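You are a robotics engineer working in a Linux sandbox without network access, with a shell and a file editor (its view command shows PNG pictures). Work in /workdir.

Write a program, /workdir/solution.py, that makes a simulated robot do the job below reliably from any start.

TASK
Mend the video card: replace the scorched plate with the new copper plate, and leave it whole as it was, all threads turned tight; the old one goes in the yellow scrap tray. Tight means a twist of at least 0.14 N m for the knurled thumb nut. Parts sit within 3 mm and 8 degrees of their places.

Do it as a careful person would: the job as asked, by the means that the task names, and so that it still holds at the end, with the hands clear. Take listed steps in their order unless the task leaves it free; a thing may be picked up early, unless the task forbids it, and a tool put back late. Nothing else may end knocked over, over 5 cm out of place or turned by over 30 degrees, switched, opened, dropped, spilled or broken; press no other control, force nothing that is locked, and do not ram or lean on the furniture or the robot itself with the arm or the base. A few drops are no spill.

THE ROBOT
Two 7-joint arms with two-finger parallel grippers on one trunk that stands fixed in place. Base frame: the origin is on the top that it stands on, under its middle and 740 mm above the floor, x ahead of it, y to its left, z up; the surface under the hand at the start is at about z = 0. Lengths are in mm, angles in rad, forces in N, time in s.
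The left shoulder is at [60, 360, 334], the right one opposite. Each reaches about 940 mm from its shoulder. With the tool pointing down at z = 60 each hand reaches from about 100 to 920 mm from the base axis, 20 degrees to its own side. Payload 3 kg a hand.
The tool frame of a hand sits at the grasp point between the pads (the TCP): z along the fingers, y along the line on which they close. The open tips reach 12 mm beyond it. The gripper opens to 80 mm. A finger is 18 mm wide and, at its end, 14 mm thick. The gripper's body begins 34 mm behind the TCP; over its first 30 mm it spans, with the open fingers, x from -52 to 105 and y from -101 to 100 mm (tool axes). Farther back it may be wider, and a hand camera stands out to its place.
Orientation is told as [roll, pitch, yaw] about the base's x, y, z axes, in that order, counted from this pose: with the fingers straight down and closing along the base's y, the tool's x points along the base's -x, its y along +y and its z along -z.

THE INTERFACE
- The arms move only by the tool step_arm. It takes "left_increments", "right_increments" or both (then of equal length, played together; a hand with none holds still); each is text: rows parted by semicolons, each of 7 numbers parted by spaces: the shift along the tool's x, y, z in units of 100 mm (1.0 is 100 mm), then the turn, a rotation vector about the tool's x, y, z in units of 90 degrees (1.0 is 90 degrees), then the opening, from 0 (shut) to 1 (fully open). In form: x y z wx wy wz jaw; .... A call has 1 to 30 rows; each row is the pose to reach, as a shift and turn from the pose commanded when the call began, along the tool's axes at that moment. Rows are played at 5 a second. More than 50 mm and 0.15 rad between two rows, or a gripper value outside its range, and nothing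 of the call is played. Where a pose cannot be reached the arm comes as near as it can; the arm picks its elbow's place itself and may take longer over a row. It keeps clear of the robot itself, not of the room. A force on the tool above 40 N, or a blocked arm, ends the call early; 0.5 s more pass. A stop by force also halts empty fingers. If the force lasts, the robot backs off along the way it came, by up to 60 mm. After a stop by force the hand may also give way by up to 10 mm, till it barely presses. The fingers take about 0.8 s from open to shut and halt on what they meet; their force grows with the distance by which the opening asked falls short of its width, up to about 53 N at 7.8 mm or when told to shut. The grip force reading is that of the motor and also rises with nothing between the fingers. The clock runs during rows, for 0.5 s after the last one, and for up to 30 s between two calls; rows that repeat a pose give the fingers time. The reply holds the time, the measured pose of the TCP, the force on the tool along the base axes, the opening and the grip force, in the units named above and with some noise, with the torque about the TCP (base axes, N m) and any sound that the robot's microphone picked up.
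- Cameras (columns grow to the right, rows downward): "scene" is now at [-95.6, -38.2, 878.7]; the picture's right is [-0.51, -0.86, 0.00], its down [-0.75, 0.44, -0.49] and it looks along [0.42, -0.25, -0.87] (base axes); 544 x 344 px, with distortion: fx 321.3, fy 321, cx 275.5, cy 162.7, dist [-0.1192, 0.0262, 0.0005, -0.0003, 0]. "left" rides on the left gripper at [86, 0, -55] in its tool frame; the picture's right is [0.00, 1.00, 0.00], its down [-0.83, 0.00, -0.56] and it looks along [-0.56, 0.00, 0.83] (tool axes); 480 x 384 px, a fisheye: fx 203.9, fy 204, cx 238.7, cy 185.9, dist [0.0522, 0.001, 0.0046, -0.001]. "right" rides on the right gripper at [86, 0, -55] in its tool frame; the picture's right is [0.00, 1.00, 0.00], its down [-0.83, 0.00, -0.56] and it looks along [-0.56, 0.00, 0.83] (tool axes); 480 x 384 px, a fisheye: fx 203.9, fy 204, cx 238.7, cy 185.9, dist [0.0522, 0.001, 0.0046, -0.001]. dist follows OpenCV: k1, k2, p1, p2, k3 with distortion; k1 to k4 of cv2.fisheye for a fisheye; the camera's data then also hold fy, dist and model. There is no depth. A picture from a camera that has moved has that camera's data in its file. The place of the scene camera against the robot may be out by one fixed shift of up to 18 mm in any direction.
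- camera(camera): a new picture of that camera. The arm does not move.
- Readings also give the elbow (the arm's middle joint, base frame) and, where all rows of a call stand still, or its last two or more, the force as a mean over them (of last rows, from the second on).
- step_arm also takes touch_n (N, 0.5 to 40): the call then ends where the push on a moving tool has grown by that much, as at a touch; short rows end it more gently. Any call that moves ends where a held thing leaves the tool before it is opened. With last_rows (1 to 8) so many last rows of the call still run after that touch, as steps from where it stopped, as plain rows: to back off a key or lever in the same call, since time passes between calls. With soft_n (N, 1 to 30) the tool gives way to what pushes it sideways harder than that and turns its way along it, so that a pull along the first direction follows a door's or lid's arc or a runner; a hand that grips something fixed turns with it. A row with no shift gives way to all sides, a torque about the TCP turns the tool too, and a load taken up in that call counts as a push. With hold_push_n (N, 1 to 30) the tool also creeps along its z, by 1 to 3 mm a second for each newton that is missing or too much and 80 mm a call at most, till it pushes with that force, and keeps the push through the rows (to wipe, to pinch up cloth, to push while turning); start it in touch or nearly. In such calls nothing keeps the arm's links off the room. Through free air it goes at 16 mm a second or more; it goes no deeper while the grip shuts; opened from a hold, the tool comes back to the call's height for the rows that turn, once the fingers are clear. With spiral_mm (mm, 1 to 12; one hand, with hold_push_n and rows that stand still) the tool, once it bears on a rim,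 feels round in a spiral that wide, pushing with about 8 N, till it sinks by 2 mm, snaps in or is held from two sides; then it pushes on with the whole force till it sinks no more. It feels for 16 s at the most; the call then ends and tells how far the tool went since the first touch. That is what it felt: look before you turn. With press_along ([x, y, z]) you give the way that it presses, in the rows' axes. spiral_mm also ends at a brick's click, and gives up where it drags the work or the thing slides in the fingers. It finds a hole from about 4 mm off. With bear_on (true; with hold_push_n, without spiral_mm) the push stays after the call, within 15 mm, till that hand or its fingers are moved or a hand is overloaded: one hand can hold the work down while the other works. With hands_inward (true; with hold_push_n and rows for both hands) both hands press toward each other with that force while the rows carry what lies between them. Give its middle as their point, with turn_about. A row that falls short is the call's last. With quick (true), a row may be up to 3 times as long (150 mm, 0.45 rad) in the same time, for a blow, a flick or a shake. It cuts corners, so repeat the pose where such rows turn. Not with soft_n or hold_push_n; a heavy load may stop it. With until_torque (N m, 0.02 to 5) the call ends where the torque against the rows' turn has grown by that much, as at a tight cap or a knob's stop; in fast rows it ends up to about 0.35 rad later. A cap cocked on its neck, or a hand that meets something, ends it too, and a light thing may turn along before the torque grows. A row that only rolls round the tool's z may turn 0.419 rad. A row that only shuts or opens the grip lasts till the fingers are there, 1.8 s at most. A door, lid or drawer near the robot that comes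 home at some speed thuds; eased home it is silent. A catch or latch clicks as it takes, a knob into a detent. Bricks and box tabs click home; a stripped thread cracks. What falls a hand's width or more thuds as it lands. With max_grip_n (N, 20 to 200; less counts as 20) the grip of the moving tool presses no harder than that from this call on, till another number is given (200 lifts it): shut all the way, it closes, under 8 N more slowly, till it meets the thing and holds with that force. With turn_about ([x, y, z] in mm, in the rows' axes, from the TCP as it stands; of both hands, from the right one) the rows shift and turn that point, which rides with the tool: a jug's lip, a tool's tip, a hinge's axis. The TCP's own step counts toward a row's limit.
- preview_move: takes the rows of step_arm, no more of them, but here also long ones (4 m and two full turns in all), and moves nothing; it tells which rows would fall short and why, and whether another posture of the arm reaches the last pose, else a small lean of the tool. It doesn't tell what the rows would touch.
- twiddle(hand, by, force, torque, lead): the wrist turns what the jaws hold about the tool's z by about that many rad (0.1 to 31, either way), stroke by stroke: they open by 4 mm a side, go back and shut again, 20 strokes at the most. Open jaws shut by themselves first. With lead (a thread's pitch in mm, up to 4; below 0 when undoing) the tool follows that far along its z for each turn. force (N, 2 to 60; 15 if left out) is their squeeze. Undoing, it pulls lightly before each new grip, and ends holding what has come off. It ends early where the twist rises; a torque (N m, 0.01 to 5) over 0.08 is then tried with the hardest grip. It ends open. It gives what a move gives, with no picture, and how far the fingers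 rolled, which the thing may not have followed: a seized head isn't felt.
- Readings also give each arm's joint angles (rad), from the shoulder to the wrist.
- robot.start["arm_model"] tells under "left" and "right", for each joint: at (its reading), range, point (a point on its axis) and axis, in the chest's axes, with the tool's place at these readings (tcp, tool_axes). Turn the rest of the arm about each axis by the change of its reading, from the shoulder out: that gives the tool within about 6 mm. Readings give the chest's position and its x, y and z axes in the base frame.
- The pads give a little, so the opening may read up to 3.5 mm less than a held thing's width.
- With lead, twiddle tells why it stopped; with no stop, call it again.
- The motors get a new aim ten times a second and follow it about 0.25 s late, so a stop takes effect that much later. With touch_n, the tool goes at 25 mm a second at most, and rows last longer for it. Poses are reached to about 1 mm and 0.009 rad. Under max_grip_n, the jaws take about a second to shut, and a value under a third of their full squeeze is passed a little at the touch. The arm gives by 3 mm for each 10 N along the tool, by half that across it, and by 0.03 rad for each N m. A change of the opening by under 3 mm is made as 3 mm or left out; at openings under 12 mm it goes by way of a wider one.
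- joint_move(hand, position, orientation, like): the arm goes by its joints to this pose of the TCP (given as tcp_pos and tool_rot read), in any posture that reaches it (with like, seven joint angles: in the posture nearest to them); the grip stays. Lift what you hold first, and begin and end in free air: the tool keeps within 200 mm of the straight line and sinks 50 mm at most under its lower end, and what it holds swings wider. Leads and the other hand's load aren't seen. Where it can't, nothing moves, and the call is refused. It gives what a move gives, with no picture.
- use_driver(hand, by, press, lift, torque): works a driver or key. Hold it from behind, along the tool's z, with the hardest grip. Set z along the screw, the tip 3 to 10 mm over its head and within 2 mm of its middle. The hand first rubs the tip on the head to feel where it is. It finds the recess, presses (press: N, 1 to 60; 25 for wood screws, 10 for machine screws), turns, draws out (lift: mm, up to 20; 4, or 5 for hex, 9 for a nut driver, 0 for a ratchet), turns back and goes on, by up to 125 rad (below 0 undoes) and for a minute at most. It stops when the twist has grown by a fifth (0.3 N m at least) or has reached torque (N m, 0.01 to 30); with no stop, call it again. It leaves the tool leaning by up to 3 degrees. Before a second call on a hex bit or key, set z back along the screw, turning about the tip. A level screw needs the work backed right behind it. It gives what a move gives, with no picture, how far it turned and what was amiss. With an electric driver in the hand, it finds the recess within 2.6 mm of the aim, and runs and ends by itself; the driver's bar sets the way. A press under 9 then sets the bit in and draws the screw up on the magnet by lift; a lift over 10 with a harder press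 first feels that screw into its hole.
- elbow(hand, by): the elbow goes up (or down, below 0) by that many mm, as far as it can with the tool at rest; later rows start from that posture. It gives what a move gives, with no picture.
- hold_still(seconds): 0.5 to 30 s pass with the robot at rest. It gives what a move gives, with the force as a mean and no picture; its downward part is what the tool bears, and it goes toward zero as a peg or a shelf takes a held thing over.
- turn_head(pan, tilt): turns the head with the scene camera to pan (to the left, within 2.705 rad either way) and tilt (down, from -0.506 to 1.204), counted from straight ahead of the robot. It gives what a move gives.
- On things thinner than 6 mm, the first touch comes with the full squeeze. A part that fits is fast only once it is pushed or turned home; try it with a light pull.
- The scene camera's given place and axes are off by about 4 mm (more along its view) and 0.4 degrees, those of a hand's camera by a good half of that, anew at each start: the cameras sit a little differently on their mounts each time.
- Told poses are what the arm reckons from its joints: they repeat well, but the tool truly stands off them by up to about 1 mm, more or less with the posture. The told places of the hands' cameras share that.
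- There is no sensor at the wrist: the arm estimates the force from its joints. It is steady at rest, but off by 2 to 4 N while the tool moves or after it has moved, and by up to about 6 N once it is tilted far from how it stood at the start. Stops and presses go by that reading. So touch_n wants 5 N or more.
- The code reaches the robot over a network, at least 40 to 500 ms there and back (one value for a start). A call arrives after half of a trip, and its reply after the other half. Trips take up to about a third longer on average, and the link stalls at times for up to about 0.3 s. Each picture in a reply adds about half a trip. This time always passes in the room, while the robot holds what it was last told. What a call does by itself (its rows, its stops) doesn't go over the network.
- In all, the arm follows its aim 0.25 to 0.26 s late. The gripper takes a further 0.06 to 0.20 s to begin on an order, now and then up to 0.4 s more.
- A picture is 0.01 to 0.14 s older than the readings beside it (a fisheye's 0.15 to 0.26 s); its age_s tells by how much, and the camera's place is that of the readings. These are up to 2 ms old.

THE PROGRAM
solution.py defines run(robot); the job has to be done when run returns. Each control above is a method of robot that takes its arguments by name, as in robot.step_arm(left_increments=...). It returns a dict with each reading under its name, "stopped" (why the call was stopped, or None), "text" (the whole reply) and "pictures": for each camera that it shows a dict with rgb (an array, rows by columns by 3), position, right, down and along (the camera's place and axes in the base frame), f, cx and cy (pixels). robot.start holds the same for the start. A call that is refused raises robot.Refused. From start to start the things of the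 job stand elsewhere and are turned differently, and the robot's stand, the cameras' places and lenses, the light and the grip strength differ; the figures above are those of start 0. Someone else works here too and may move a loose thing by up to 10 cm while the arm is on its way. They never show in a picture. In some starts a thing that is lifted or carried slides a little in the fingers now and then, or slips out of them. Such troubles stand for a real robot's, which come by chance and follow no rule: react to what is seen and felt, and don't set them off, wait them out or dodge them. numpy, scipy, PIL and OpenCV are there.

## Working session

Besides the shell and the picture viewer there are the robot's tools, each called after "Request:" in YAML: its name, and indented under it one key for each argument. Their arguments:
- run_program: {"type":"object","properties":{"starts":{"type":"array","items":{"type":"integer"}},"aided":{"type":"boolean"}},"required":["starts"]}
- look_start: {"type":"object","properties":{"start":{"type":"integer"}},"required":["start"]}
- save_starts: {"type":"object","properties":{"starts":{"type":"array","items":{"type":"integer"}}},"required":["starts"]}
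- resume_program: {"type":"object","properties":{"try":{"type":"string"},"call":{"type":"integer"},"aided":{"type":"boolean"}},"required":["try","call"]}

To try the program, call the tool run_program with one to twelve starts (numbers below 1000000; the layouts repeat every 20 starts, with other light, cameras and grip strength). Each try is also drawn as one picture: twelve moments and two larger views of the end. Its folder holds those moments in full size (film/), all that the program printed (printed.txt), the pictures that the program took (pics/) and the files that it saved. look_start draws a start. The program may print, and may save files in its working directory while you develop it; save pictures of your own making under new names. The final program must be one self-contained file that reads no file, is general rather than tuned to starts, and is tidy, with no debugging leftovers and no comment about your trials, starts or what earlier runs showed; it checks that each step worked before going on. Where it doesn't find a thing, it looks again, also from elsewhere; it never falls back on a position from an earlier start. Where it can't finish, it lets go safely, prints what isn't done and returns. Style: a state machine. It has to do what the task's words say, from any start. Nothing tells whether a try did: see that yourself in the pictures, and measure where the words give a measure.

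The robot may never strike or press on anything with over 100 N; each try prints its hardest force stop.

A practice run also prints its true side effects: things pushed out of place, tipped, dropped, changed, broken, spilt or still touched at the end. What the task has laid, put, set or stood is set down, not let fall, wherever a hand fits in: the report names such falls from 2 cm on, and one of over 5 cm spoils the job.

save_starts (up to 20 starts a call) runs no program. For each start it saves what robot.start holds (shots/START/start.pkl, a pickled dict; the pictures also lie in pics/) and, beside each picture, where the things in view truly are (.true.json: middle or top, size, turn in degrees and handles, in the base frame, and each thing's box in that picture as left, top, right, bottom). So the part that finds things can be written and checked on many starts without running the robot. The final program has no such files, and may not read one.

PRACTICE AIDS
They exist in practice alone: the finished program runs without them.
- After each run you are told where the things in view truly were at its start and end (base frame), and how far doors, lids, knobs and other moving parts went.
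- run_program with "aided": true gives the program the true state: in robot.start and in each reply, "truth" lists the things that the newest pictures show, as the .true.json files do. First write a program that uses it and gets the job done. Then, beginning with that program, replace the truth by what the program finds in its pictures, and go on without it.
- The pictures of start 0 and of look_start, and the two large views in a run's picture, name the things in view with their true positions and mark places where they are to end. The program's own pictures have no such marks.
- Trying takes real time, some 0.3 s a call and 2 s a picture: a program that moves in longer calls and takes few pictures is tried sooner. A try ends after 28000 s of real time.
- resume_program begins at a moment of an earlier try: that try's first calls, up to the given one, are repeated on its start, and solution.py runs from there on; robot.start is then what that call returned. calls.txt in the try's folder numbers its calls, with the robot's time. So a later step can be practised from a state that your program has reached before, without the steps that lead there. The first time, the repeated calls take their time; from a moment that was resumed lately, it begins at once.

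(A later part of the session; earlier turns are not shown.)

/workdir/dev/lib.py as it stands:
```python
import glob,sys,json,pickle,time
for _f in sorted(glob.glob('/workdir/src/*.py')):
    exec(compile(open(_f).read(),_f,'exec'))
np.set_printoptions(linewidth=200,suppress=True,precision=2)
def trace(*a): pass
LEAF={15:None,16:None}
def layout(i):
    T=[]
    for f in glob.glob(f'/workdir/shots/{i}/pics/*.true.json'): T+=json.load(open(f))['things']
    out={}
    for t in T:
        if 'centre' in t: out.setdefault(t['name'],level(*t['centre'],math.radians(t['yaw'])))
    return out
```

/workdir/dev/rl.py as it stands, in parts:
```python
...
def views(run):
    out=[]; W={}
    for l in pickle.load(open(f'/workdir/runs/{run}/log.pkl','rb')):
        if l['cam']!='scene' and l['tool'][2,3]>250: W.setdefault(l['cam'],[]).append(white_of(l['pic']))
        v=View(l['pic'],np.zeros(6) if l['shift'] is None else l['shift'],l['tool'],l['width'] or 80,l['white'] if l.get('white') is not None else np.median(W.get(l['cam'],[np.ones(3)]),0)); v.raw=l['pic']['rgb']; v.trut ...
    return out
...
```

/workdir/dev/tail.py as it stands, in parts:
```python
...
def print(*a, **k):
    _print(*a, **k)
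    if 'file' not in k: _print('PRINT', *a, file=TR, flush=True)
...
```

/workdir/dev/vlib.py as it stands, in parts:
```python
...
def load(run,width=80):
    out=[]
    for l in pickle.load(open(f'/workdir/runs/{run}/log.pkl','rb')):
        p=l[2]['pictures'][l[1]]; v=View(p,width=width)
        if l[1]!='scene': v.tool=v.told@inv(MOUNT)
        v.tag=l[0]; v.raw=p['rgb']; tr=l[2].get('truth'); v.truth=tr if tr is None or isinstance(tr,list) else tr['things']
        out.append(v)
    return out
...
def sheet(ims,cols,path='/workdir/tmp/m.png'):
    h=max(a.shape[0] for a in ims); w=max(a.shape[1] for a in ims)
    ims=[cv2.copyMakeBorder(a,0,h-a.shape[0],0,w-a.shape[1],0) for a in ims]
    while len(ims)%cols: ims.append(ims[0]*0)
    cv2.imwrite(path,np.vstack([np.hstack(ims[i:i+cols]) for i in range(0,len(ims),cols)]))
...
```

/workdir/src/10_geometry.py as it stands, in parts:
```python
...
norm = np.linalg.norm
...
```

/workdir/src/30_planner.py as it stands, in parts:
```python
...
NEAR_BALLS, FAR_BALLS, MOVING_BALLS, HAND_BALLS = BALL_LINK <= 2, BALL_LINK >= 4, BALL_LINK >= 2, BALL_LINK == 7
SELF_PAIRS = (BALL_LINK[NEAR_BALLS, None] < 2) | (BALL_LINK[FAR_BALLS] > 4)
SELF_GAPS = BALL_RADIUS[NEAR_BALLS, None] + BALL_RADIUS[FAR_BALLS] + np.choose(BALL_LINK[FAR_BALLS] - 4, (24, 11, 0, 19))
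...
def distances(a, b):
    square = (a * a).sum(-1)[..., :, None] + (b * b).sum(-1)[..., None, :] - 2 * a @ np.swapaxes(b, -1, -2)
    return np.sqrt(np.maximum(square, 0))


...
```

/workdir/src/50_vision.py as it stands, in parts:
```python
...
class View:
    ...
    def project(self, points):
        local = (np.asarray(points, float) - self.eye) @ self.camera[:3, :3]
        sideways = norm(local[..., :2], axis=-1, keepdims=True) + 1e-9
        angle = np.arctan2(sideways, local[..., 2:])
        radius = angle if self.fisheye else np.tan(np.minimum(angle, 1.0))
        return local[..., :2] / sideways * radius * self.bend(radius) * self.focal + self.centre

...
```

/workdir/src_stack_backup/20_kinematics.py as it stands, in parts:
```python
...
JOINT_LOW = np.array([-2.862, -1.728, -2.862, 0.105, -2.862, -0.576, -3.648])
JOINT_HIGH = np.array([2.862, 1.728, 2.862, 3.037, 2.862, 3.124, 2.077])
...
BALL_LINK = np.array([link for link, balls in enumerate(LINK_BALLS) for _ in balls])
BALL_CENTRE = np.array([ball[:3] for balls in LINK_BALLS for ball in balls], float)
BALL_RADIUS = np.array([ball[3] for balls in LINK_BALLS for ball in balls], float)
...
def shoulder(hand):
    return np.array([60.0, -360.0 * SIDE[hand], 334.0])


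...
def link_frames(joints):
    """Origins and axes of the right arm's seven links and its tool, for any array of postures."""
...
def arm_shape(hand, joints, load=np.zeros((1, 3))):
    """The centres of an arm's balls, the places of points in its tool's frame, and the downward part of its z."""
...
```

```bash
cd /workdir; cat > dev/g5.py <<'EOF'
exec(open('/workdir/dev/lib.py').read())
import collections
B,G,PAR=pickle.load(open('/workdir/tmp/own2.pkl','rb'))
S=shoulder('right'); C=S[:2]+(7,7)
def colterm(Q,top=190):
    balls=arm_shape('right',Q)[0]
    return np.where(MOVING_BALLS,np.maximum(norm(balls[...,:2]-C,axis=-1)-95,balls[...,2]-top)-BALL_RADIUS,999),balls
col,balls=colterm(B)
hand=np.where(HAND_BALLS,col,999).min(1)
own=distances(balls[:,NEAR_BALLS],balls[:,FAR_BALLS])-SELF_GAPS; own[:,~SELF_PAIRS]=999
m=hand>7
print('not explained by hand',m.sum())
# for the others: show the least value of each term at boundaries and in good postures
cg,bg=colterm(G[::3]); og=distances(bg[:,NEAR_BALLS],bg[:,FAR_BALLS])-SELF_GAPS; og[:,~SELF_PAIRS]=999
for k in np.flatnonzero(FAR_BALLS):
    r=norm(bg[:,k,:2]-C,axis=-1)-BALL_RADIUS[k]; z=bg[:,k,2]
    print('L%d'%BALL_LINK[k],BALL_CENTRE[k],'good least radial by z:',*['%4.0f'%np.percentile(r[mm],0.3) if mm.sum()>100 else '   .' for mm in [(z>a)&(z<=a+30) for a in range(70,400,30)]])
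print(list(range(70,400,30)))
near=np.flatnonzero(NEAR_BALLS); far=np.flatnonzero(FAR_BALLS)
print('good least own:')
for j,k in enumerate(far): print('L%d'%BALL_LINK[k],BALL_CENTRE[k],np.percentile(og[:,:,j],0.2,axis=0).clip(-99,99).round())
idx=np.flatnonzero(m)
for i in idx[::len(idx)//40]:
    a,b=np.unravel_index(own[i].argmin(),own[i].shape); k=np.where(HAND_BALLS,999,col[i]).argmin()
    print(B[i],PAR[i],'hand %.0f'%hand[i],'col L%d%s z%.0f %.0f'%(BALL_LINK[k],BALL_CENTRE[k],balls[i,k,2],col[i,k]),'own %d-%d %.0f'%(near[a],far[b],own[i,a,b]))
EOF
OMP_NUM_THREADS=1 python3 dev/g5.py
```

```text
not explained by hand 576
L4 [   0.    0. -220.] good least radial by z:    .    .    .    .    .    .  166  172  175  174  169
L4 [   0.   45. -180.] good least radial by z:    .    .    .    .    .    .  192  156  170  201  120
L4 [   0.   75. -135.] good least radial by z:    .    .    .    .    .  212  170  129  133   96  100
L4 [  0.  85. -95.] good least radial by z:    .    .    .    .    .  140  143  104   78   94   95
L4 [  0.  90. -55.] good least radial by z:    .    .    .    .  109  163   79   66   90  100   80
L4 [ 0. 55.  0.] good least radial by z:    .    .    .  103   87   84  106  120  112    .    .
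L4 [ 0. 80.  0.] good least radial by z:    .    .  119   84   76   58   89  106  126    .    .
L5 [0. 0. 0.] good least radial by z:    .    .    .  127  121  126  138  147  152    .    .
L5 [  0.   0. -15.] good least radial by z:    .    .    .  136  120  125  137  144  144    .    .
L5 [45. 15.  0.] good least radial by z:    .    .    .    .  145  106  106  115  113    .    .
L5 [88. 35.  0.] good least radial by z:    .    .    .    .  190  110   73   80   77   75    .
L5 [ 88. -10.   0.] good least radial by z:    .    .    .  178   81   86   89   84    .    .    .
L7 [   0.    0. -130.] good least radial by z:    .  163   98  100  101   97    .    .    .    .    .
L7 [ 87.   0. -63.] good least radial by z:   97   95   93   79   89    .    .    .    .    .    .
L7 [ 70.   0. -90.] good least radial by z:  108  110  115  112  100    .    .    .    .    .    .
L7 [  45.    0. -115.] good least radial by z:    .  115  123  125  122  118    .    .    .    .    .
L7 [  0. -72. -82.] good least radial by z:   97   95   93   94    .    .    .    .    .    .    .
L7 [  0. -72. -65.] good least radial by z:   95   94   94   94    .    .    .    .    .    .    .
L7 [  0. -36. -82.] good least radial by z:  131  111  111  119    .    .    .    .    .    .    .
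L7 [  0. -36. -65.] good least radial by z:  111  112  112  117    .    .    .    .    .    .    .
L7 [  0.   0. -82.] good least radial by z:  154  118  119  123    .    .    .    .    .    .    .
L7 [  0.   0. -65.] good least radial by z:  119  118  119  119    .    .    .    .    .    .    .
L7 [  0.  36. -82.] good least radial by z:  133  107  111  118    .    .    .    .    .    .    .
L7 [  0.  36. -65.] good least radial by z:  110  108  109  113    .    .    .    .    .    .    .
L7 [  0.  72. -82.] good least radial by z:  103   93   94   93    .    .    .    .    .    .    .
L7 [  0.  72. -65.] good least radial by z:   95   94   94   88    .    .    .    .    .    .    .
[70, 100, 130, 160, 190, 220, 250, 280, 310, 340, 370]
good least own:
L4 [   0.    0. -220.] [52. 80. 99. 99. 99. 80. 52. 56. 46. 42. 99. 99. 99. 99. 99.]
L4 [   0.   45. -180.] [17. 38. 82. 99. 99. 47. 19. 26. 14. 23. 99. 99. 99. 99. 99.]
L4 [   0.   75. -135.] [-15.   6.  44.  83.  99.  21. -11.  12.  15.  41.  99.  99.  99.  99.  99.]
L4 [  0.  85. -95.] [-40. -15.  11.  48.  83.   4. -33.  12.  32.  67.  99.  99.  99.  99.  99.]
L4 [  0.  90. -55.] [-47. -21. -13.  14.  47.  -1. -39.  24.  56.  96.  99.  99.  99.  99.  99.]
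L4 [ 0. 55.  0.] [-15.  14.   3.   8.  24.  26. -11.  68.  99.  99.  99.  99.  99.  99.  99.]
L4 [ 0. 80.  0.] [-26.  -3. -20. -16.   4.  14. -21.  55.  95.  99.  99.  99.  99.  99.  99.]
L5 [0. 0. 0.] [20. 64. 63. 66. 76. 64. 20. 99. 99. 99. 99. 99. 99. 99. 99.]
L5 [  0.   0. -15.] [23. 59. 54. 61. 73. 63. 27. 99. 99. 99. 99. 99. 99. 99. 99.]
L5 [45. 15.  0.] [ 2. 37. 40. 46. 64. 36.  1. 76. 99. 99. 99. 99. 99. 99. 99.]
L5 [88. 35.  0.] [-26.   5.  11.  20.  45.   3. -30.  41.  83.  99.  99.  99.  99.  99.  99.]
L5 [ 88. -10.   0.] [ 3. 29. 24. 20. 32. 28.  4. 71. 99. 99. 99. 99. 99. 99. 99.]
L7 [   0.    0. -130.] [36. 66. 45. 31. 27. 65. 40. 99. 99. 99. 99. 99. 99. 99. 99.]
L7 [ 87.   0. -63.] [75. 92. 58. 32. 21. 87. 68. 99. 99. 99. 99. 99. 99. 99. 99.]
L7 [ 70.   0. -90.] [72. 92. 66. 46. 39. 92. 69. 99. 99. 99. 99. 99. 99. 99. 99.]
L7 [  45.    0. -115.] [62. 89. 70. 57. 50. 91. 64. 99. 99. 99. 99. 99. 99. 99. 99.]
L7 [  0. -72. -82.] [60. 82. 55. 33. 22. 85. 66. 99. 99. 99. 99. 99. 99. 99. 99.]
L7 [  0. -72. -65.] [74. 94. 65. 38. 25. 98. 81. 99. 99. 99. 99. 99. 99. 99. 99.]
L7 [  0. -36. -82.] [74. 99. 79. 57. 45. 99. 79. 99. 99. 99. 99. 99. 99. 99. 99.]
L7 [  0. -36. -65.] [88. 99. 88. 63. 48. 99. 93. 99. 99. 99. 99. 99. 99. 99. 99.]
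L7 [  0.   0. -82.] [85. 99. 87. 61. 50. 99. 88. 99. 99. 99. 99. 99. 99. 99. 99.]
L7 [  0.   0. -65.] [98. 99. 97. 68. 53. 99. 99. 99. 99. 99. 99. 99. 99. 99. 99.]
L7 [  0.  36. -82.] [76. 99. 77. 54. 38. 99. 77. 99. 99. 99. 99. 99. 99. 99. 99.]
L7 [  0.  36. -65.] [90. 99. 86. 60. 42. 99. 92. 99. 99. 99. 99. 99. 99. 99. 99.]
L7 [  0.  72. -82.] [59. 80. 52. 30. 20. 85. 65. 99. 99. 99. 99. 99. 99. 99. 99.]
L7 [  0.  72. -65.] [75. 93. 63. 36. 22. 99. 80. 99. 99. 99. 99. 99. 99. 99. 99.]
[-1.18  0.11  0.55  2.99 -2.86  0.26 -0.23] [201.    -0.5    2.96  40.     0.31   0.  ] hand 18 col L5[ 88. -10.   0.] z228 -4 own 6-30 -5
[-2.49 -0.31  2.46  3.03 -1.22 -0.28 -0.74] [228.     0.35   1.6   30.    -0.08   0.  ] hand 22 col L4[ 0. 55.  0.] z234 -6 own 3-26 -15
[-0.57  0.2   0.54  2.92  2.64  0.18 -0.24] [204.     0.    -2.45  30.     0.28   0.  ] hand 12 col L5[ 88. -10.   0.] z219 18 own 2-30 45
[-1.69 -0.13  1.57  2.96 -2.33 -0.08 -0.29] [204.     0.08   2.43  70.66   0.15   0.  ] hand 24 col L5[ 88. -10.   0.] z265 32 own 6-24 -19
[-1.75 -0.24  0.4   3.04 -2.59 -0.14 -0.45] [183.    -1.13   2.84 103.69   0.2    0.  ] hand 21 col L5[ 88. -10.   0.] z297 59 own 6-30 -12
[-0.69  0.41 -0.66  2.96 -1.51 -0.39 -0.78] [211.    -0.88   1.83  25.    -0.18   0.  ] hand 25 col L4[ 0. 80.  0.] z227 -9 own 0-24 -9
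[ 0.24  0.26 -0.83  3.04  2.47  0.35  0.54] [179.    -0.95   3.67  25.     0.2    0.  ] hand 11 col L5[ 88. -10.   0.] z218 6 own 0-30 -22
[-0.34  0.06  1.33  3.02  2.33 -0.1   1.34] [168.     0.59   3.01  68.     0.04   0.  ] hand 12 col L5[ 88. -10.   0.] z265 27 own 6-30 -9
[ 0.63  0.25 -0.19  2.96  2.49  0.08  0.84] [157.     0.07   3.33  25.     0.     0.  ] hand 9 col L5[ 88. -10.   0.] z222 7 own 0-30 32
[ 1.64  0.21 -1.34  2.89 -2.56 -0.09  0.15] [210.     0.32   2.41  68.     0.24   0.05] hand 24 col L5[ 88. -10.   0.] z261 35 own 0-30 4
[ 1.96 -0.48 -2.12  3.04 -2.39  0.46 -1.22] [198.     0.44   2.94  25.     0.2    0.  ] hand 22 col L4[ 0. 80.  0.] z219 -19 own 0-30 -15
[-2.24 -0.41  2.42  3.01 -1.27 -0.47 -0.51] [230.     0.61   1.35  30.    -0.18   0.  ] hand 21 col L4[ 0. 55.  0.] z225 -15 own 3-26 -18
[-2.86 -0.47  2.07  2.86 -2.05 -0.16  0.57] [210.    -0.82   1.55  30.     0.27   0.  ] hand 13 col L4[ 0. 80.  0.] z261 56 own 6-24 -13
[ 0.84  0.08 -0.77  2.88  2.86 -0.01  0.57] [218.    -0.11   3.04  68.     0.2    0.  ] hand 45 col L5[ 88. -10.   0.] z261 30 own 0-30 4
[ 1.53 -0.12 -1.54  2.96  2.24 -0.   -2.83] [219.    -0.18   0.75  68.    -0.22   0.  ] hand 29 col L5[ 88. -10.   0.] z260 43 own 0-30 -1
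[-2.03 -0.15  1.78  2.9  -2.57 -0.06  0.05] [216.    -0.18   2.46  69.91   0.2    0.  ] hand 35 col L5[ 88. -10.   0.] z263 38 own 6-30 1
[ 0.4   0.29 -1.43  2.91 -2.47 -0.12  0.48] [202.    -1.06   2.04  68.     0.24   0.  ] hand 8 col L5[ 88. -10.   0.] z260 43 own 0-30 1
[ 0.8  -0.18 -2.18  3.04 -2.6   0.23 -0.7 ] [177.    -1.01   2.91  40.     0.2    0.  ] hand 13 col L5[ 88. -10.   0.] z233 -2 own 0-30 -39
[ 2.84 -0.3  -1.76  3.02  1.78 -0.3   1.84] [200.     0.73   2.99  62.73   0.     0.  ] hand 49 col L5[45. 15.  0.] z285 45 own 0-29 17
[ 2.69 -0.11 -2.86  2.98  2.79  0.14 -0.05] [176.    -0.24   3.61  40.     0.2    0.  ] hand 7 col L5[ 88. -10.   0.] z233 -5 own 2-30 18
[ 0.79  0.38 -1.42  2.89 -2.54 -0.06  0.59] [218.    -0.82   2.18  68.     0.37   0.  ] hand 19 col L5[ 88. -10.   0.] z252 42 own 0-30 2
[-1.36 -0.33  1.61  2.85 -2.66 -0.2   0.72] [213.     0.15   2.08  85.91   0.26   0.  ] hand 8 col L5[ 88. -10.   0.] z277 42 own 6-30 -2
[-0.84 -0.53  2.16  3.04  2.43  0.43  1.6 ] [194.     0.59   3.04  25.     0.2    0.  ] hand 18 col L5[ 88. -10.   0.] z218 2 own 6-30 -19
[-1.24  0.25  1.71  2.95  2.22 -0.3   1.03] [200.     0.18   3.3   89.02   0.1    0.07] hand 46 col L5[ 88. -10.   0.] z286 48 own 6-30 -4
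[ 0.96  0.31 -0.65  2.9   2.86  0.1   1.31] [189.    -0.08   2.53  30.     0.18   0.  ] hand 15 col L5[ 88. -10.   0.] z224 11 own 0-30 9
[-2.86 -0.3   2.86  2.84 -1.99 -0.15 -0.26] [225.     0.38   1.88  25.    -0.07   0.  ] hand 28 col L4[ 0. 80.  0.] z233 39 own 6-24 44
[ 1.63  0.04 -1.24  2.99 -2.53 -0.08 -0.65] [171.     0.69   2.89  68.     0.07   0.  ] hand 11 col L5[ 88. -10.   0.] z264 26 own 0-24 -21
[ 1.95  0.23 -0.83  2.89  2.58 -0.03 -1.36] [213.     0.65  -0.73  60.03  -0.2    0.  ] hand 24 col L5[ 88. -10.   0.] z253 33 own 0-30 2
[ 0.06 -0.01 -0.74  2.98 -2.48  0.04 -0.57] [204.    -0.43   2.8   68.     0.2    0.  ] hand 35 col L5[ 88. -10.   0.] z261 23 own 0-24 -12
[ 2.86  0.01 -1.98  3.04  2.21 -0.01  1.18] [189.     0.49   3.3   68.     0.19   0.09] hand 26 col L5[ 88. -10.   0.] z263 25 own 0-29 12
[ 2.86 -0.19 -2.8   2.93  2.86  0.14 -0.25] [186.     0.07   3.66  30.     0.2    0.  ] hand 11 col L5[ 88. -10.   0.] z223 4 own 2-30 28
[-0.97 -0.87  1.68  3.04  1.28  0.98 -1.04] [202.     0.08   0.32  68.     0.27   0.  ] hand 17 col L5[0. 0. 0.] z279 51 own 6-27 19
[ 0.92  0.15 -1.23  2.88 -2.76 -0.34 -0.69] [159.    -0.17   3.31  90.03  -0.01   0.1 ] hand 26 col L5[ 88. -10.   0.] z286 48 own 0-30 2
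[-2.86 -0.07  2.41  2.95 -2.15 -0.09 -1.32] [219.    -0.09   3.12  68.     0.2    0.1 ] hand 59 col L4[ 0. 80.  0.] z269 30 own 6-24 -19
[-0.25  0.21  0.22  2.91  2.7   0.15 -0.16] [192.    -0.09  -2.49  25.     0.2    0.  ] hand 9 col L5[ 88. -10.   0.] z218 15 own 2-30 41
[ 1.1   0.29 -1.53  2.83 -2.84 -0.25  1.  ] [210.    -0.56   2.    95.36   0.23   0.  ] hand 11 col L5[ 88. -10.   0.] z287 49 own 0-30 -1
[-2.53  0.25  0.98  3.03 -2.61  0.25 -0.92] [183.    -1.11  -3.22  37.59   0.21   0.  ] hand 19 col L5[ 88. -10.   0.] z230 3 own 6-30 -36
[-1.18  0.17  1.35  2.97  2.48 -0.17  0.5 ] [159.    -0.04  -2.78  68.     0.17   0.17] hand 14 col L5[ 88. -10.   0.] z265 27 own 6-30 -12
[-0.75  0.04  0.49  2.92  2.53 -0.01  0.54] [218.    -0.48   3.42  68.     0.18   0.  ] hand 53 col L5[ 88. -10.   0.] z262 40 own 5-30 57
[ 0.16  0.2  -0.61  2.99  2.74  0.23  0.53] [180.    -0.73   3.3   30.     0.2    0.  ] hand 14 col L5[ 88. -10.   0.] z223 -1 own 0-30 -11
[-1.82  0.11  1.3   2.88  2.7  -0.26  0.72] [183.    -0.7    3.02  85.93   0.     0.  ] hand 41 col L5[ 88. -10.   0.] z283 45 own 6-30 -1
[ 0.72  0.18 -0.59  2.92  2.68  0.14  0.68] [207.    -0.13   3.22  40.     0.19   0.  ] hand 35 col L5[ 88. -10.   0.] z233 21 own 0-30 8
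```

```bash
cd /workdir; cat > dev/g6.py <<'EOF'
exec(open('/workdir/dev/lib.py').read())
from scipy.optimize import least_squares
B,G,PAR=pickle.load(open('/workdir/tmp/own2.pkl','rb'))
S=shoulder('right')
ok=lambda Q:(np.minimum(Q-JOINT_LOW,JOINT_HIGH-Q).min(1)>0.01)
B=B[ok(B)]; G=G[ok(G)][::4]
def parts(Q):
    b=arm_shape('right',Q)[0]; own=distances(b[:,NEAR_BALLS],b[:,FAR_BALLS])-SELF_GAPS; o,r=link_frames(Q)
    return o,r,b,own[:,SELF_PAIRS].min(1)
PB,PG=parts(B),parts(G)
sel=[k for k in np.flatnonzero(FAR_BALLS) if tuple(BALL_CENTRE[k]) in [(0,55,0),(0,80,0),(88,-10,0),(88,35,0),(0,0,-130),(87,0,-63),(0,-72,-82),(0,-72,-65),(0,72,-82),(0,72,-65)]]
def col(P,x,mode):
    o,r,b,own=P; L=BALL_LINK[sel]
    c=b[:,sel]+(r[:,L]*x[4+len(sel):].reshape(-1,1,3)).sum(-1)
    rad=norm(c[...,:2]-S[:2]-x[:2],axis=-1)
    d=(np.hypot(rad,np.maximum(c[...,2]-x[3],0))-x[2]) if mode=='cap' else np.hypot(np.maximum(rad-x[2]+30,0),np.maximum(c[...,2]-x[3],0))-30
    return d-BALL_RADIUS[sel]-x[4:4+len(sel)]
for mode in ('cap','cyl'):
  for w in (3.0,0.1):
    def res(x):
        sb=col(PB,x,mode).min(1); sg=col(PG,x,mode).min(1)
        e=np.where(sb<0,sb,np.minimum(sb,np.maximum(PB[3]-3,0)))
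        return np.r_[e,np.minimum(sg,0),0.3*x[4:4+len(sel)],w*x[4+len(sel):]]
    x0=np.r_[7,7,95,200,np.zeros(4*len(sel))]
    f=least_squares(res,x0,loss='soft_l1',f_scale=1.0,diff_step=1e-3,x_scale=1.0,max_nfev=40); x=f.x
    print(mode,w,f.cost,x[:4])
    for i,k in enumerate(sel): print('   L%d'%BALL_LINK[k],BALL_CENTRE[k]+x[4+len(sel):].reshape(-1,3)[i],'%.1f'%(BALL_RADIUS[k]+x[4+i]))
    s=np.minimum(col(PB,x,mode).min(1),PB[3]); print('  ',np.percentile(s[PB[3]>0],[1,5,25,50,75,90,95,97,99]))
EOF
OMP_NUM_THREADS=1 python3 dev/g6.py
```

```text
cap 3.0 2761.5942393197197 [  5.9    6.15  91.46 137.1 ]
   L4 [-0. 55.  0.] 50.0
   L4 [ 0.01 79.98 -0.02] 40.7
   L5 [88. 35.  0.] 48.0
   L5 [ 88. -10.   0.] 51.7
   L7 [ -0.27  -1.14 -89.41] 57.2
   L7 [ 91.17   0.59 -71.83] 24.3
   L7 [ -7.47 -75.4  -69.71] 30.4
   L7 [ 13.03 -93.06 -50.31] 12.3
   L7 [ -0.12  83.34 -82.15] 25.1
   L7 [  1.27  77.45 -51.4 ] 30.1
   [-3.37 -1.73 -0.62  0.17  1.07  2.    2.73  3.65  8.02]
cap 0.1 2397.2447349145973 [  5.66   6.18  93.27 131.82]
   L4 [-0. 55. -0.] 50.0
   L4 [ 2.26 72.09 -4.01] 49.6
   L5 [88. 35. -0.] 48.0
   L5 [ 88. -10.   0.] 48.0
   L7 [ -6.8   -0.75 -79.77] 49.9
   L7 [ 91.47   0.59 -71.82] 22.6
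   L7 [  -9.35  -71.56 -109.96] 28.0
   L7 [  0.44 -72.74 -48.42] 32.8
   L7 [ -0.38  84.34 -82.62] 22.6
   L7 [  1.13  77.99 -48.7 ] 27.9
   [-3.54 -2.16 -0.78  0.26  1.32  2.07  2.56  2.98  4.56]
cyl 3.0 2749.523561818028 [  5.74   6.19  92.98 139.54]
   L4 [-0. 55. -0.] 50.0
   L4 [-0.   80.   -0.01] 34.7
   L5 [88. 35.  0.] 48.0
   L5 [ 88. -10.  -0.] 45.5
   L7 [ -0.32  -1.03 -89.28] 55.8
   L7 [ 90.69   0.46 -71.08] 23.4
   L7 [ -6.54 -72.36 -84.47] 31.2
   L7 [  1.39 -72.84 -48.06] 32.6
   L7 [ -0.07  83.26 -82.08] 23.8
   L7 [  1.18  77.44 -51.05] 28.8
   [-3.88 -2.09 -0.75  0.23  1.26  2.07  2.58  3.05  6.11]
cyl 0.1 2340.6789060215515 [  5.69   6.16  93.59 139.69]
   L4 [-0. 55. -0.] 50.0
   L4 [ 1.46 74.58 -5.28] 49.1
   L5 [88. 35.  0.] 48.0
   L5 [87.96 -9.99  0.05] 48.0
   L7 [ -6.75  -0.8  -80.93] 49.5
   L7 [ 91.26   0.51 -71.43] 22.4
   L7 [ -11.61  -72.33 -112.14] 25.1
   L7 [  0.3  -72.18 -49.9 ] 33.1
   L7 [ -0.28  84.5  -83.73] 22.1
   L7 [  1.17  77.92 -49.37] 27.7
   [-3.51 -2.16 -0.78  0.24  1.3   2.05  2.5   2.88  4.34]
```

```bash
cd /workdir; cat dev/rl.py; grep -n "picture" runs/026_start23/trace.txt | grep -i scorched | head; grep -n "picture" runs/026_start29/trace.txt | grep -i "copper" | head
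```

```text
exec(open('/workdir/dev/vlib.py').read())
def views(run):
    out=[]; W={}
    for l in pickle.load(open(f'/workdir/runs/{run}/log.pkl','rb')):
        if l['cam']!='scene' and l['tool'][2,3]>250: W.setdefault(l['cam'],[]).append(white_of(l['pic']))
        v=View(l['pic'],np.zeros(6) if l['shift'] is None else l['shift'],l['tool'],l['width'] or 80,l['white'] if l.get('white') is not None else np.median(W.get(l['cam'],[np.ones(3)]),0)); v.raw=l['pic']['rgb']; v.truth=l['truth']; v.state=l['state']; v.n=l['n']; out.append(v)
    return out
def tagged(v,i,sc=1):
    im=cv2.resize(v.raw[:,:,::-1],None,fx=sc,fy=sc,interpolation=cv2.INTER_CUBIC); cv2.putText(im,'%d %s'%(i,v.state),(5,20),0,0.6,(0,255,255),1); return im
if __name__=='__main__' and len(sys.argv)>2 and sys.argv[0].endswith('rl.py'):
    V=views(sys.argv[1]); idx=eval(sys.argv[2]); sc=float(sys.argv[3]) if len(sys.argv)>3 else 1
    sheet([tagged(V[i],i,sc) for i in idx],int(sys.argv[4]) if len(sys.argv)>4 else 4)
252:   #219 picture 20 scorched [245.0, -280.0, 17.0] y-90.0 t0; tray [366.0, -568.0, 12.0] y-90.0 t0
258:   #224 picture 21 scorched [244.0, -280.0, 41.0] y-90.0 t0; tray [366.0, -568.0, 12.0] y-90.0 t0
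271:   #233 picture 22 scorched [390.0, -96.0, 3.0] y-31.0 t0
290:   #251 picture 25 scorched [390.0, -96.0, 3.0] y-31.0 t0; tray [366.0, -568.0, 12.0] y-90.0 t0
293:   #254 picture 26 scorched [390.0, -96.0, 3.0] y-31.0 t0; tray [366.0, -568.0, 12.0] y-90.0 t0
304:   #260 picture 27 scorched [390.0, -96.0, 3.0] y-31.0 t0
317:   #270 picture 28 scorched [389.0, -97.0, 3.0] y-31.0 t0
320:   #273 picture 29 scorched [389.0, -97.0, 3.0] y-31.0 t0
324:   #277 picture 30 scorched [389.0, -97.0, 3.0] y-31.0 t0
327:   #280 picture 31 scorched [389.0, -97.0, 3.0] y-31.0 t0
240:   #199 picture 25 copper [96.0, 203.0, 16.0] y-118.0 t0
246:   #204 picture 26 copper [96.0, 203.0, 41.0] y-118.0 t0
251:   #207 picture 27 copper [258.0, 195.0, 41.0] y-45.0 t0
260:   #213 picture 28 copper [258.0, 194.0, 17.0] y-45.0 t0
```

```bash
cd /workdir; cat > dev/t40.py <<'EOF'
exec(open('/workdir/dev/rl.py').read())
ims=[]
for run,idx,c in (('026_start23',(20,21),(245,-280,17)),('026_start29',(27,28),(258,194,17))):
    V=views(run)
    for i in idx:
        v=V[i]; p=v.project(np.array(c,float)).astype(int); x0,y0=max(p[0]-80,0),max(p[1]-70,0)
        ims.append(cv2.resize(v.raw[y0:y0+140,x0:x0+160,::-1],(640,560),interpolation=cv2.INTER_CUBIC))
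sheet(ims,2)
EOF
python3 dev/t40.py
```

```text
(no output)
```

View /workdir/tmp/m.png

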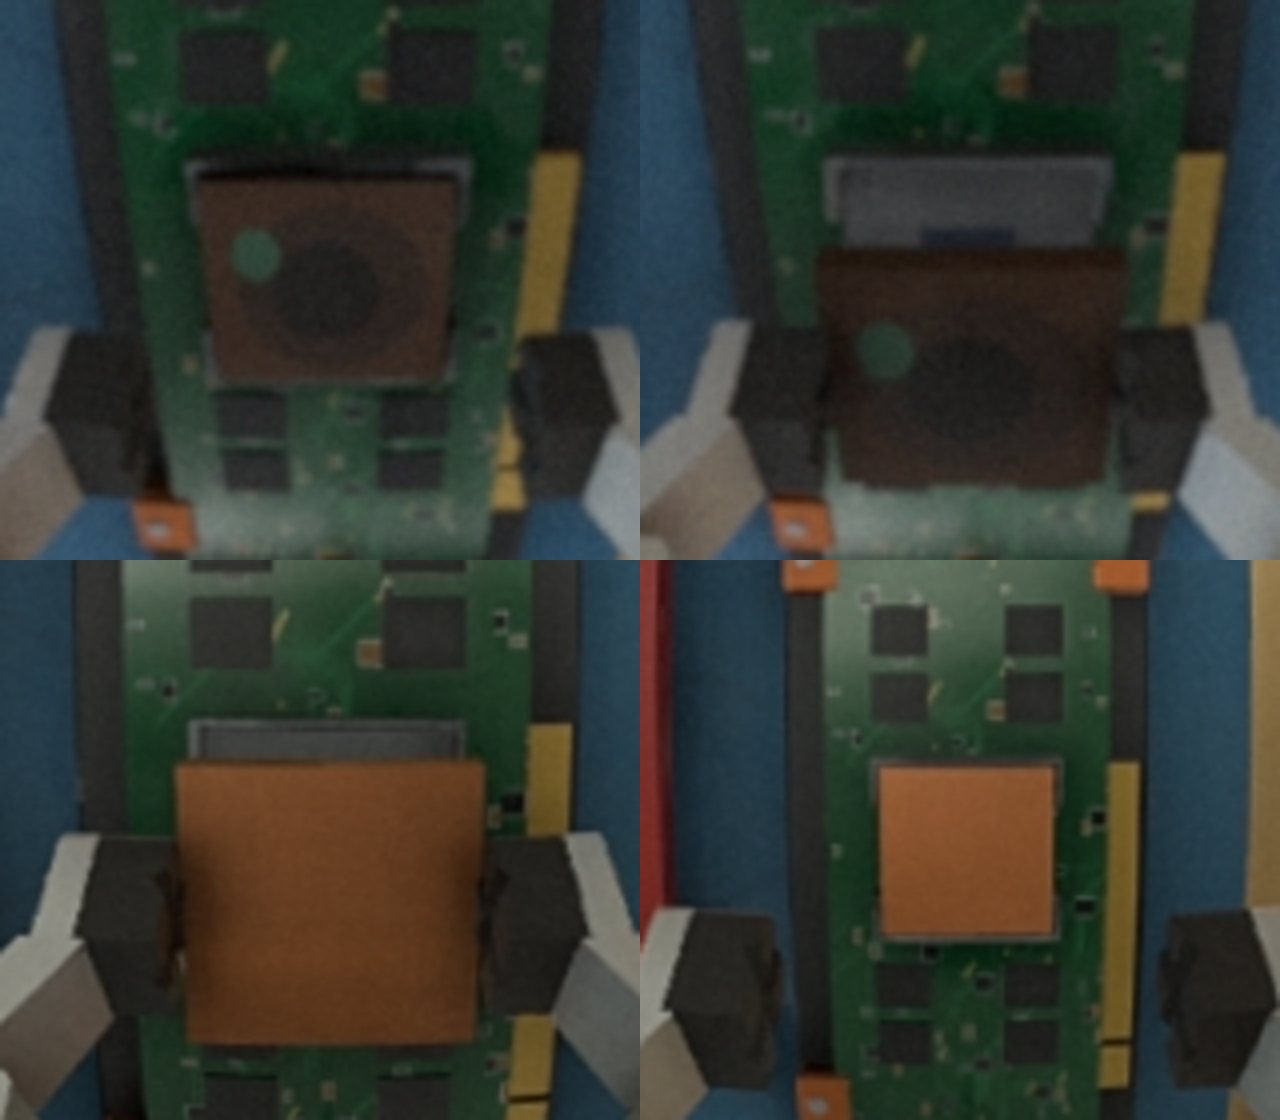

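```bash
cd /workdir; grep -n "^==\|slide\|PRINT\|insert\|plans\|preview\|ease" runs/026_start20/trace.txt | cut -c1-200 | sed -n 20,100p
```

```text
184:  slide 1.55 [ -0.16   0.     1.5    0.   179.77   0.  ]
185:  plans 15 0.6s [-1.09  0.17  1.67  2.83  2.66 -0.36 -0.52] slack 5.7
193:== PARK_COOLER heat sink right t464
194:  plans 20 1.6s [-1.41 -0.33  1.81  2.67 -2.73 -0.49  1.63] slack 9.0
216:  slide 1.57 [   1.68    0.    -10.77 -179.48    0.    -13.67]
217:  plans 3 0.0s [-1.38 -0.35  1.76  2.79 -2.59 -0.4   1.45] slack 9.0
225:== SCRAP_OLD_PLATE scorched plate right t515
226:  plans 5 3.9s [-1.4  -0.39  1.83  2.65 -2.73 -0.52  1.67] slack 4.9
241:  slide 0.50 [  -1.79   -0.      9.33 -179.11    0.    -17.88]
242:  plans 2 0.5s [-1.68 -0.45  2.08  2.78 -2.4  -0.31  1.3 ] slack 9.0
252:== FIT_NEW_PLATE copper plate right t554
253:  plans 12 2.3s [ 0.58  0.4  -1.36  2.67 -2.7  -0.51  1.55] slack 5.7
265:   #224 preview right hand would fall short: row 6, 7, 8, 9, 10, 11, 12, 13, 14, 15, 16, 17, 18, 19, 20, 21, 22, 23 (row 6: the arm would meet the robot's body; short by 16.0 mm and 0.07 rad; anot
285:  slide 1.30 [ -5.6    0.     8.88 108.36 108.36  32.39]
286:  plans 3 0.1s [-2.44 -0.56  1.81  2.9   0.95  1.04 -0.44] slack 8.4
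291:  slide 1.85 [ -5.6    0.     8.88 108.36 108.36  32.39]
296:  insert True over 0.40 [-0.93 -1.68  0.4  -1.09  0.22  2.42]
301:== SEAT_COOLER heat sink right t645
302:  plans 7 1.7s [ 0.03  0.22 -0.06  2.46 -2.78 -0.48 -1.89] slack 6.6
311:   #262 preview right hand would fall short: row 13, 14, 15 (row 13: the arm would meet the robot's body; short by 6.0 mm and 0.0 rad; another posture of the arm reaches the last pose)
329:  slide 7.09 [  37.66    0.      2.98 -177.15    0.    -31.88]
330:PRINT Trouble at "put the heat sink and the shroud back": the heat sink slid in the fingers.
331:== RECOVER heat sink right t689
332:  plans 3 0.0s [-1.24 -0.66  1.98  2.8   0.96  0.48 -1.73] slack 22.7
340:== SEAT_COOLER heat sink right t702
341:  plans 8 2.0s [ 0.13  0.22 -0.17  2.47 -2.73 -0.49 -1.93] slack 6.6
349:   #293 preview right hand would fall short: row 13, 14, 15 (row 13: the arm would meet the robot's body; short by 6.0 mm and 0.0 rad; another posture of the arm reaches the last pose)
366:  slide 6.78 [  37.32    0.      2.86 -177.18    0.    -31.74]
367:PRINT Trouble at "put the heat sink and the shroud back": the heat sink slid in the fingers.
368:== RECOVER heat sink right t743
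369:  plans 3 0.0s [-1.27 -0.63  1.98  2.79  0.91  0.46 -1.68] slack 22.7
377:== SEAT_COOLER heat sink right t756
378:  plans 8 1.8s [ 0.19  0.23 -0.24  2.47 -2.7  -0.49 -1.97] slack 6.6
385:   #322 preview right hand would fall short: row 13, 14, 15 (row 13: the arm would meet the robot's body; short by 6.0 mm and 0.0 rad; another posture of the arm reaches the last pose)
401:  slide 0.46 [  37.45    0.      0.94 -178.01    0.    -26.72]
402:  plans 3 0.1s [-1.36 -0.5   2.02  2.82  0.67  0.37 -1.52] slack -0.1
406:  slide 7.19 [  38.16   -0.      2.38 -177.06    0.    -32.4 ]
407:PRINT Trouble at "put the heat sink and the shroud back": the heat sink slid in the fingers.
408:== RECOVER heat sink right t799
409:  plans 0 0.6s
411:  plans 6 0.2s [-1.02 -0.77  1.62  2.88  0.85  0.64 -1.81] slack 14.6
422:== SEAT_COOLER heat sink right t819
423:  plans 12 1.3s [-2.11 -0.42  2.05  2.47 -2.69 -0.52  1.19] slack 9.0
441:  slide 1.41 [   1.28    0.    -10.73 -179.49    0.    -13.49]
442:  plans 4 0.1s [-2.29 -0.55  2.19  2.5  -2.36 -0.42  0.84] slack 9.0
446:  slide 1.81 [   1.28    0.    -10.73 -179.49    0.    -13.49]
454:  insert False over 23.18 [-6.38  0.31 23.18  0.8  -6.87  0.48]
455:PRINT Trouble at "put the heat sink and the shroud back": the heat sink does not go into its place.
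456:== RECOVER heat sink right t876
457:  plans 3 0.0s [-1.45 -0.57  1.94  2.77 -2.34 -0.41  1.33] slack 9.0
465:== SEAT_COOLER heat sink right t890
466:  plans 8 2.1s [ 0.1   0.22 -0.13  2.46 -2.75 -0.48 -1.89] slack 6.6
474:   #391 preview right hand would fall short: row 13, 14, 15 (row 13: the arm would meet the robot's body; short by 5.0 mm and 0.0 rad; another posture of the arm reaches the last pose)
490:  slide 1.31 [  37.26    0.      0.95 -177.98    0.    -26.9 ]
491:  plans 3 0.1s [-1.5  -0.36  2.05  2.85  0.27  0.3  -1.22] slack 3.3
495:  slide 5.45 [  38.11    0.      2.07 -177.26    0.    -31.3 ]
496:PRINT Trouble at "put the heat sink and the shroud back": the heat sink slid in the fingers.
497:  plans 0 0.6s
499:  plans 6 0.2s [-0.93 -0.73  1.62  2.82  0.76  0.69 -1.61] slack 22.4
516:PRINT Not done: put the heat sink and the shroud back; put the thumb nuts back; turn the thumb nuts tight; check the card.
```

```bash
cd /workdir; grep -n "^==\|slide\|PRINT\|insert\|plans\|preview\|ease" runs/026_start24/trace.txt | cut -c1-200 | sed -n 1,70p
```

```text
1:== SURVEY None right t0
9:  plans 3 0.0s [ 0.57 -0.98  0.06  2.88  0.06  1.24  0.59] slack 23.5
32:  ease right -2.6 0.3s
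33:  ease left -1.6 0.4s
34:  plans 3 0.0s [-0.36  0.19  1.19  2.65  2.73 -0.46  1.63] slack 15.8
52:== UNDO_NUT first nut left t57
53:  plans 40 6.3s [-0.03  0.26  1.22  2.64  2.58 -0.47 -2.37] slack 8.3
83:  slide 1.19 [  -0.      0.     -8.   -118.68  135.33   -0.  ]
84:== PARK_NUT first nut left t141
85:  plans 9 1.0s [ 2.04  0.33 -1.35  2.65 -2.72 -0.44  1.11] slack 19.3
86:  plans 1 1.8s [-0.44  0.27  1.32  2.67  2.53 -0.47 -0.93] slack 11.4
87:  plans 4 0.5s [ 0.45  0.22  0.68  2.62  2.76 -0.38  1.35] slack 9.0
95:== UNDO_NUT second nut left t159
96:  plans 50 7.9s [-0.42  0.22  0.93  2.58  2.74 -0.46 -1.89] slack 5.3
128:  slide 1.87 [   0.      0.     -8.   -176.54   35.12   -0.  ]
129:== PARK_NUT second nut left t247
130:  plans 2 0.8s [ 0.03  0.23  0.43  2.56  2.88 -0.39  1.88] slack 0.6
138:== PARK_COOLER shroud left t259
139:  plans 4 2.1s [-0.44  0.27  1.32  2.67  2.53 -0.47 -0.93] slack 11.4
152:  slide 1.39 [ -0.06   0.     1.6  180.    -0.    -0.36]
153:  plans 4 0.5s [-0.39  0.3   1.28  2.68  2.44 -0.47 -0.82] slack 9.4
161:== PARK_COOLER heat sink left t292
162:  plans 11 2.1s [-1.03 -0.44  1.66  2.68 -2.48 -0.48  0.83] slack 9.0
183:  slide 0.91 [  1.75   0.   -11.06   0.   171.41   0.  ]
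184:  plans 7 0.4s [-1.15 -0.47  1.77  2.7  -2.35 -0.44  0.7 ] slack 9.0
192:== SCRAP_OLD_PLATE scorched plate left t336
193:  plans 0 1.7s
194:  plans 8 0.6s [-1.37 -0.23  1.91  2.66 -2.62 -0.46  0.87] slack 15.0
208:  slide 0.77 [ -0.26   0.     7.4    0.   180.     0.  ]
209:  plans 0 0.1s
211:  plans 5 0.1s [ 0.06  0.59  1.25  2.46 -0.95  0.71  0.47] slack 17.0
216:PRINT Trouble at "put the scorched plate in the tray": the arm met something on its way.
217:== RECOVER scorched plate left t361
218:  plans 0 2.4s
219:  plans 6 0.1s [-1.    0.32  1.12  2.57 -0.61  0.52 -0.13] slack 55.4
227:PRINT Trouble at "put things right after a trouble": the scorched plate slipped out of the fingers.
228:== RECOVER scorched plate left t381
231:  plans 3 0.0s [-1.46  0.33  1.62  2.56 -0.55  0.67 -0.17] slack 86.9
258:  plans 3 0.0s [-1.74  0.68  2.09  2.39 -0.63  1.21 -1.77] slack 121.5
299:  plans 3 0.0s [-0.16  0.77  1.53  2.45 -1.01  0.97 -2.97] slack 31.3
323:== SCRAP_OLD_PLATE scorched plate left t454
324:  plans 0 0.0s
325:  plans 0 0.0s
326:PRINT Trouble at "put the scorched plate in the tray": the arm found no way.
327:== RECOVER scorched plate left t454
329:  plans 3 0.0s [-0.14  0.51  1.49  2.47 -0.76  0.78  1.91] slack 25.0
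347:== SCRAP_OLD_PLATE scorched plate left t473
348:  plans 0 0.0s
349:  plans 0 0.0s
350:PRINT Trouble at "put the scorched plate in the tray": the arm found no way.
351:== RECOVER scorched plate left t473
353:  plans 4 0.0s [-0.14  0.52  1.49  2.47 -0.77  0.79 -2.13] slack 24.4
372:== SCRAP_OLD_PLATE scorched plate left t494
373:  plans 0 0.0s
374:  plans 0 0.0s
375:PRINT Trouble at "put the scorched plate in the tray": the arm found no way.
384:PRINT Not done: put the scorched plate in the tray; fit the copper plate; put the heat sink and the shroud back; put the thumb nuts back; turn the thumb nuts tight; check the card.
```

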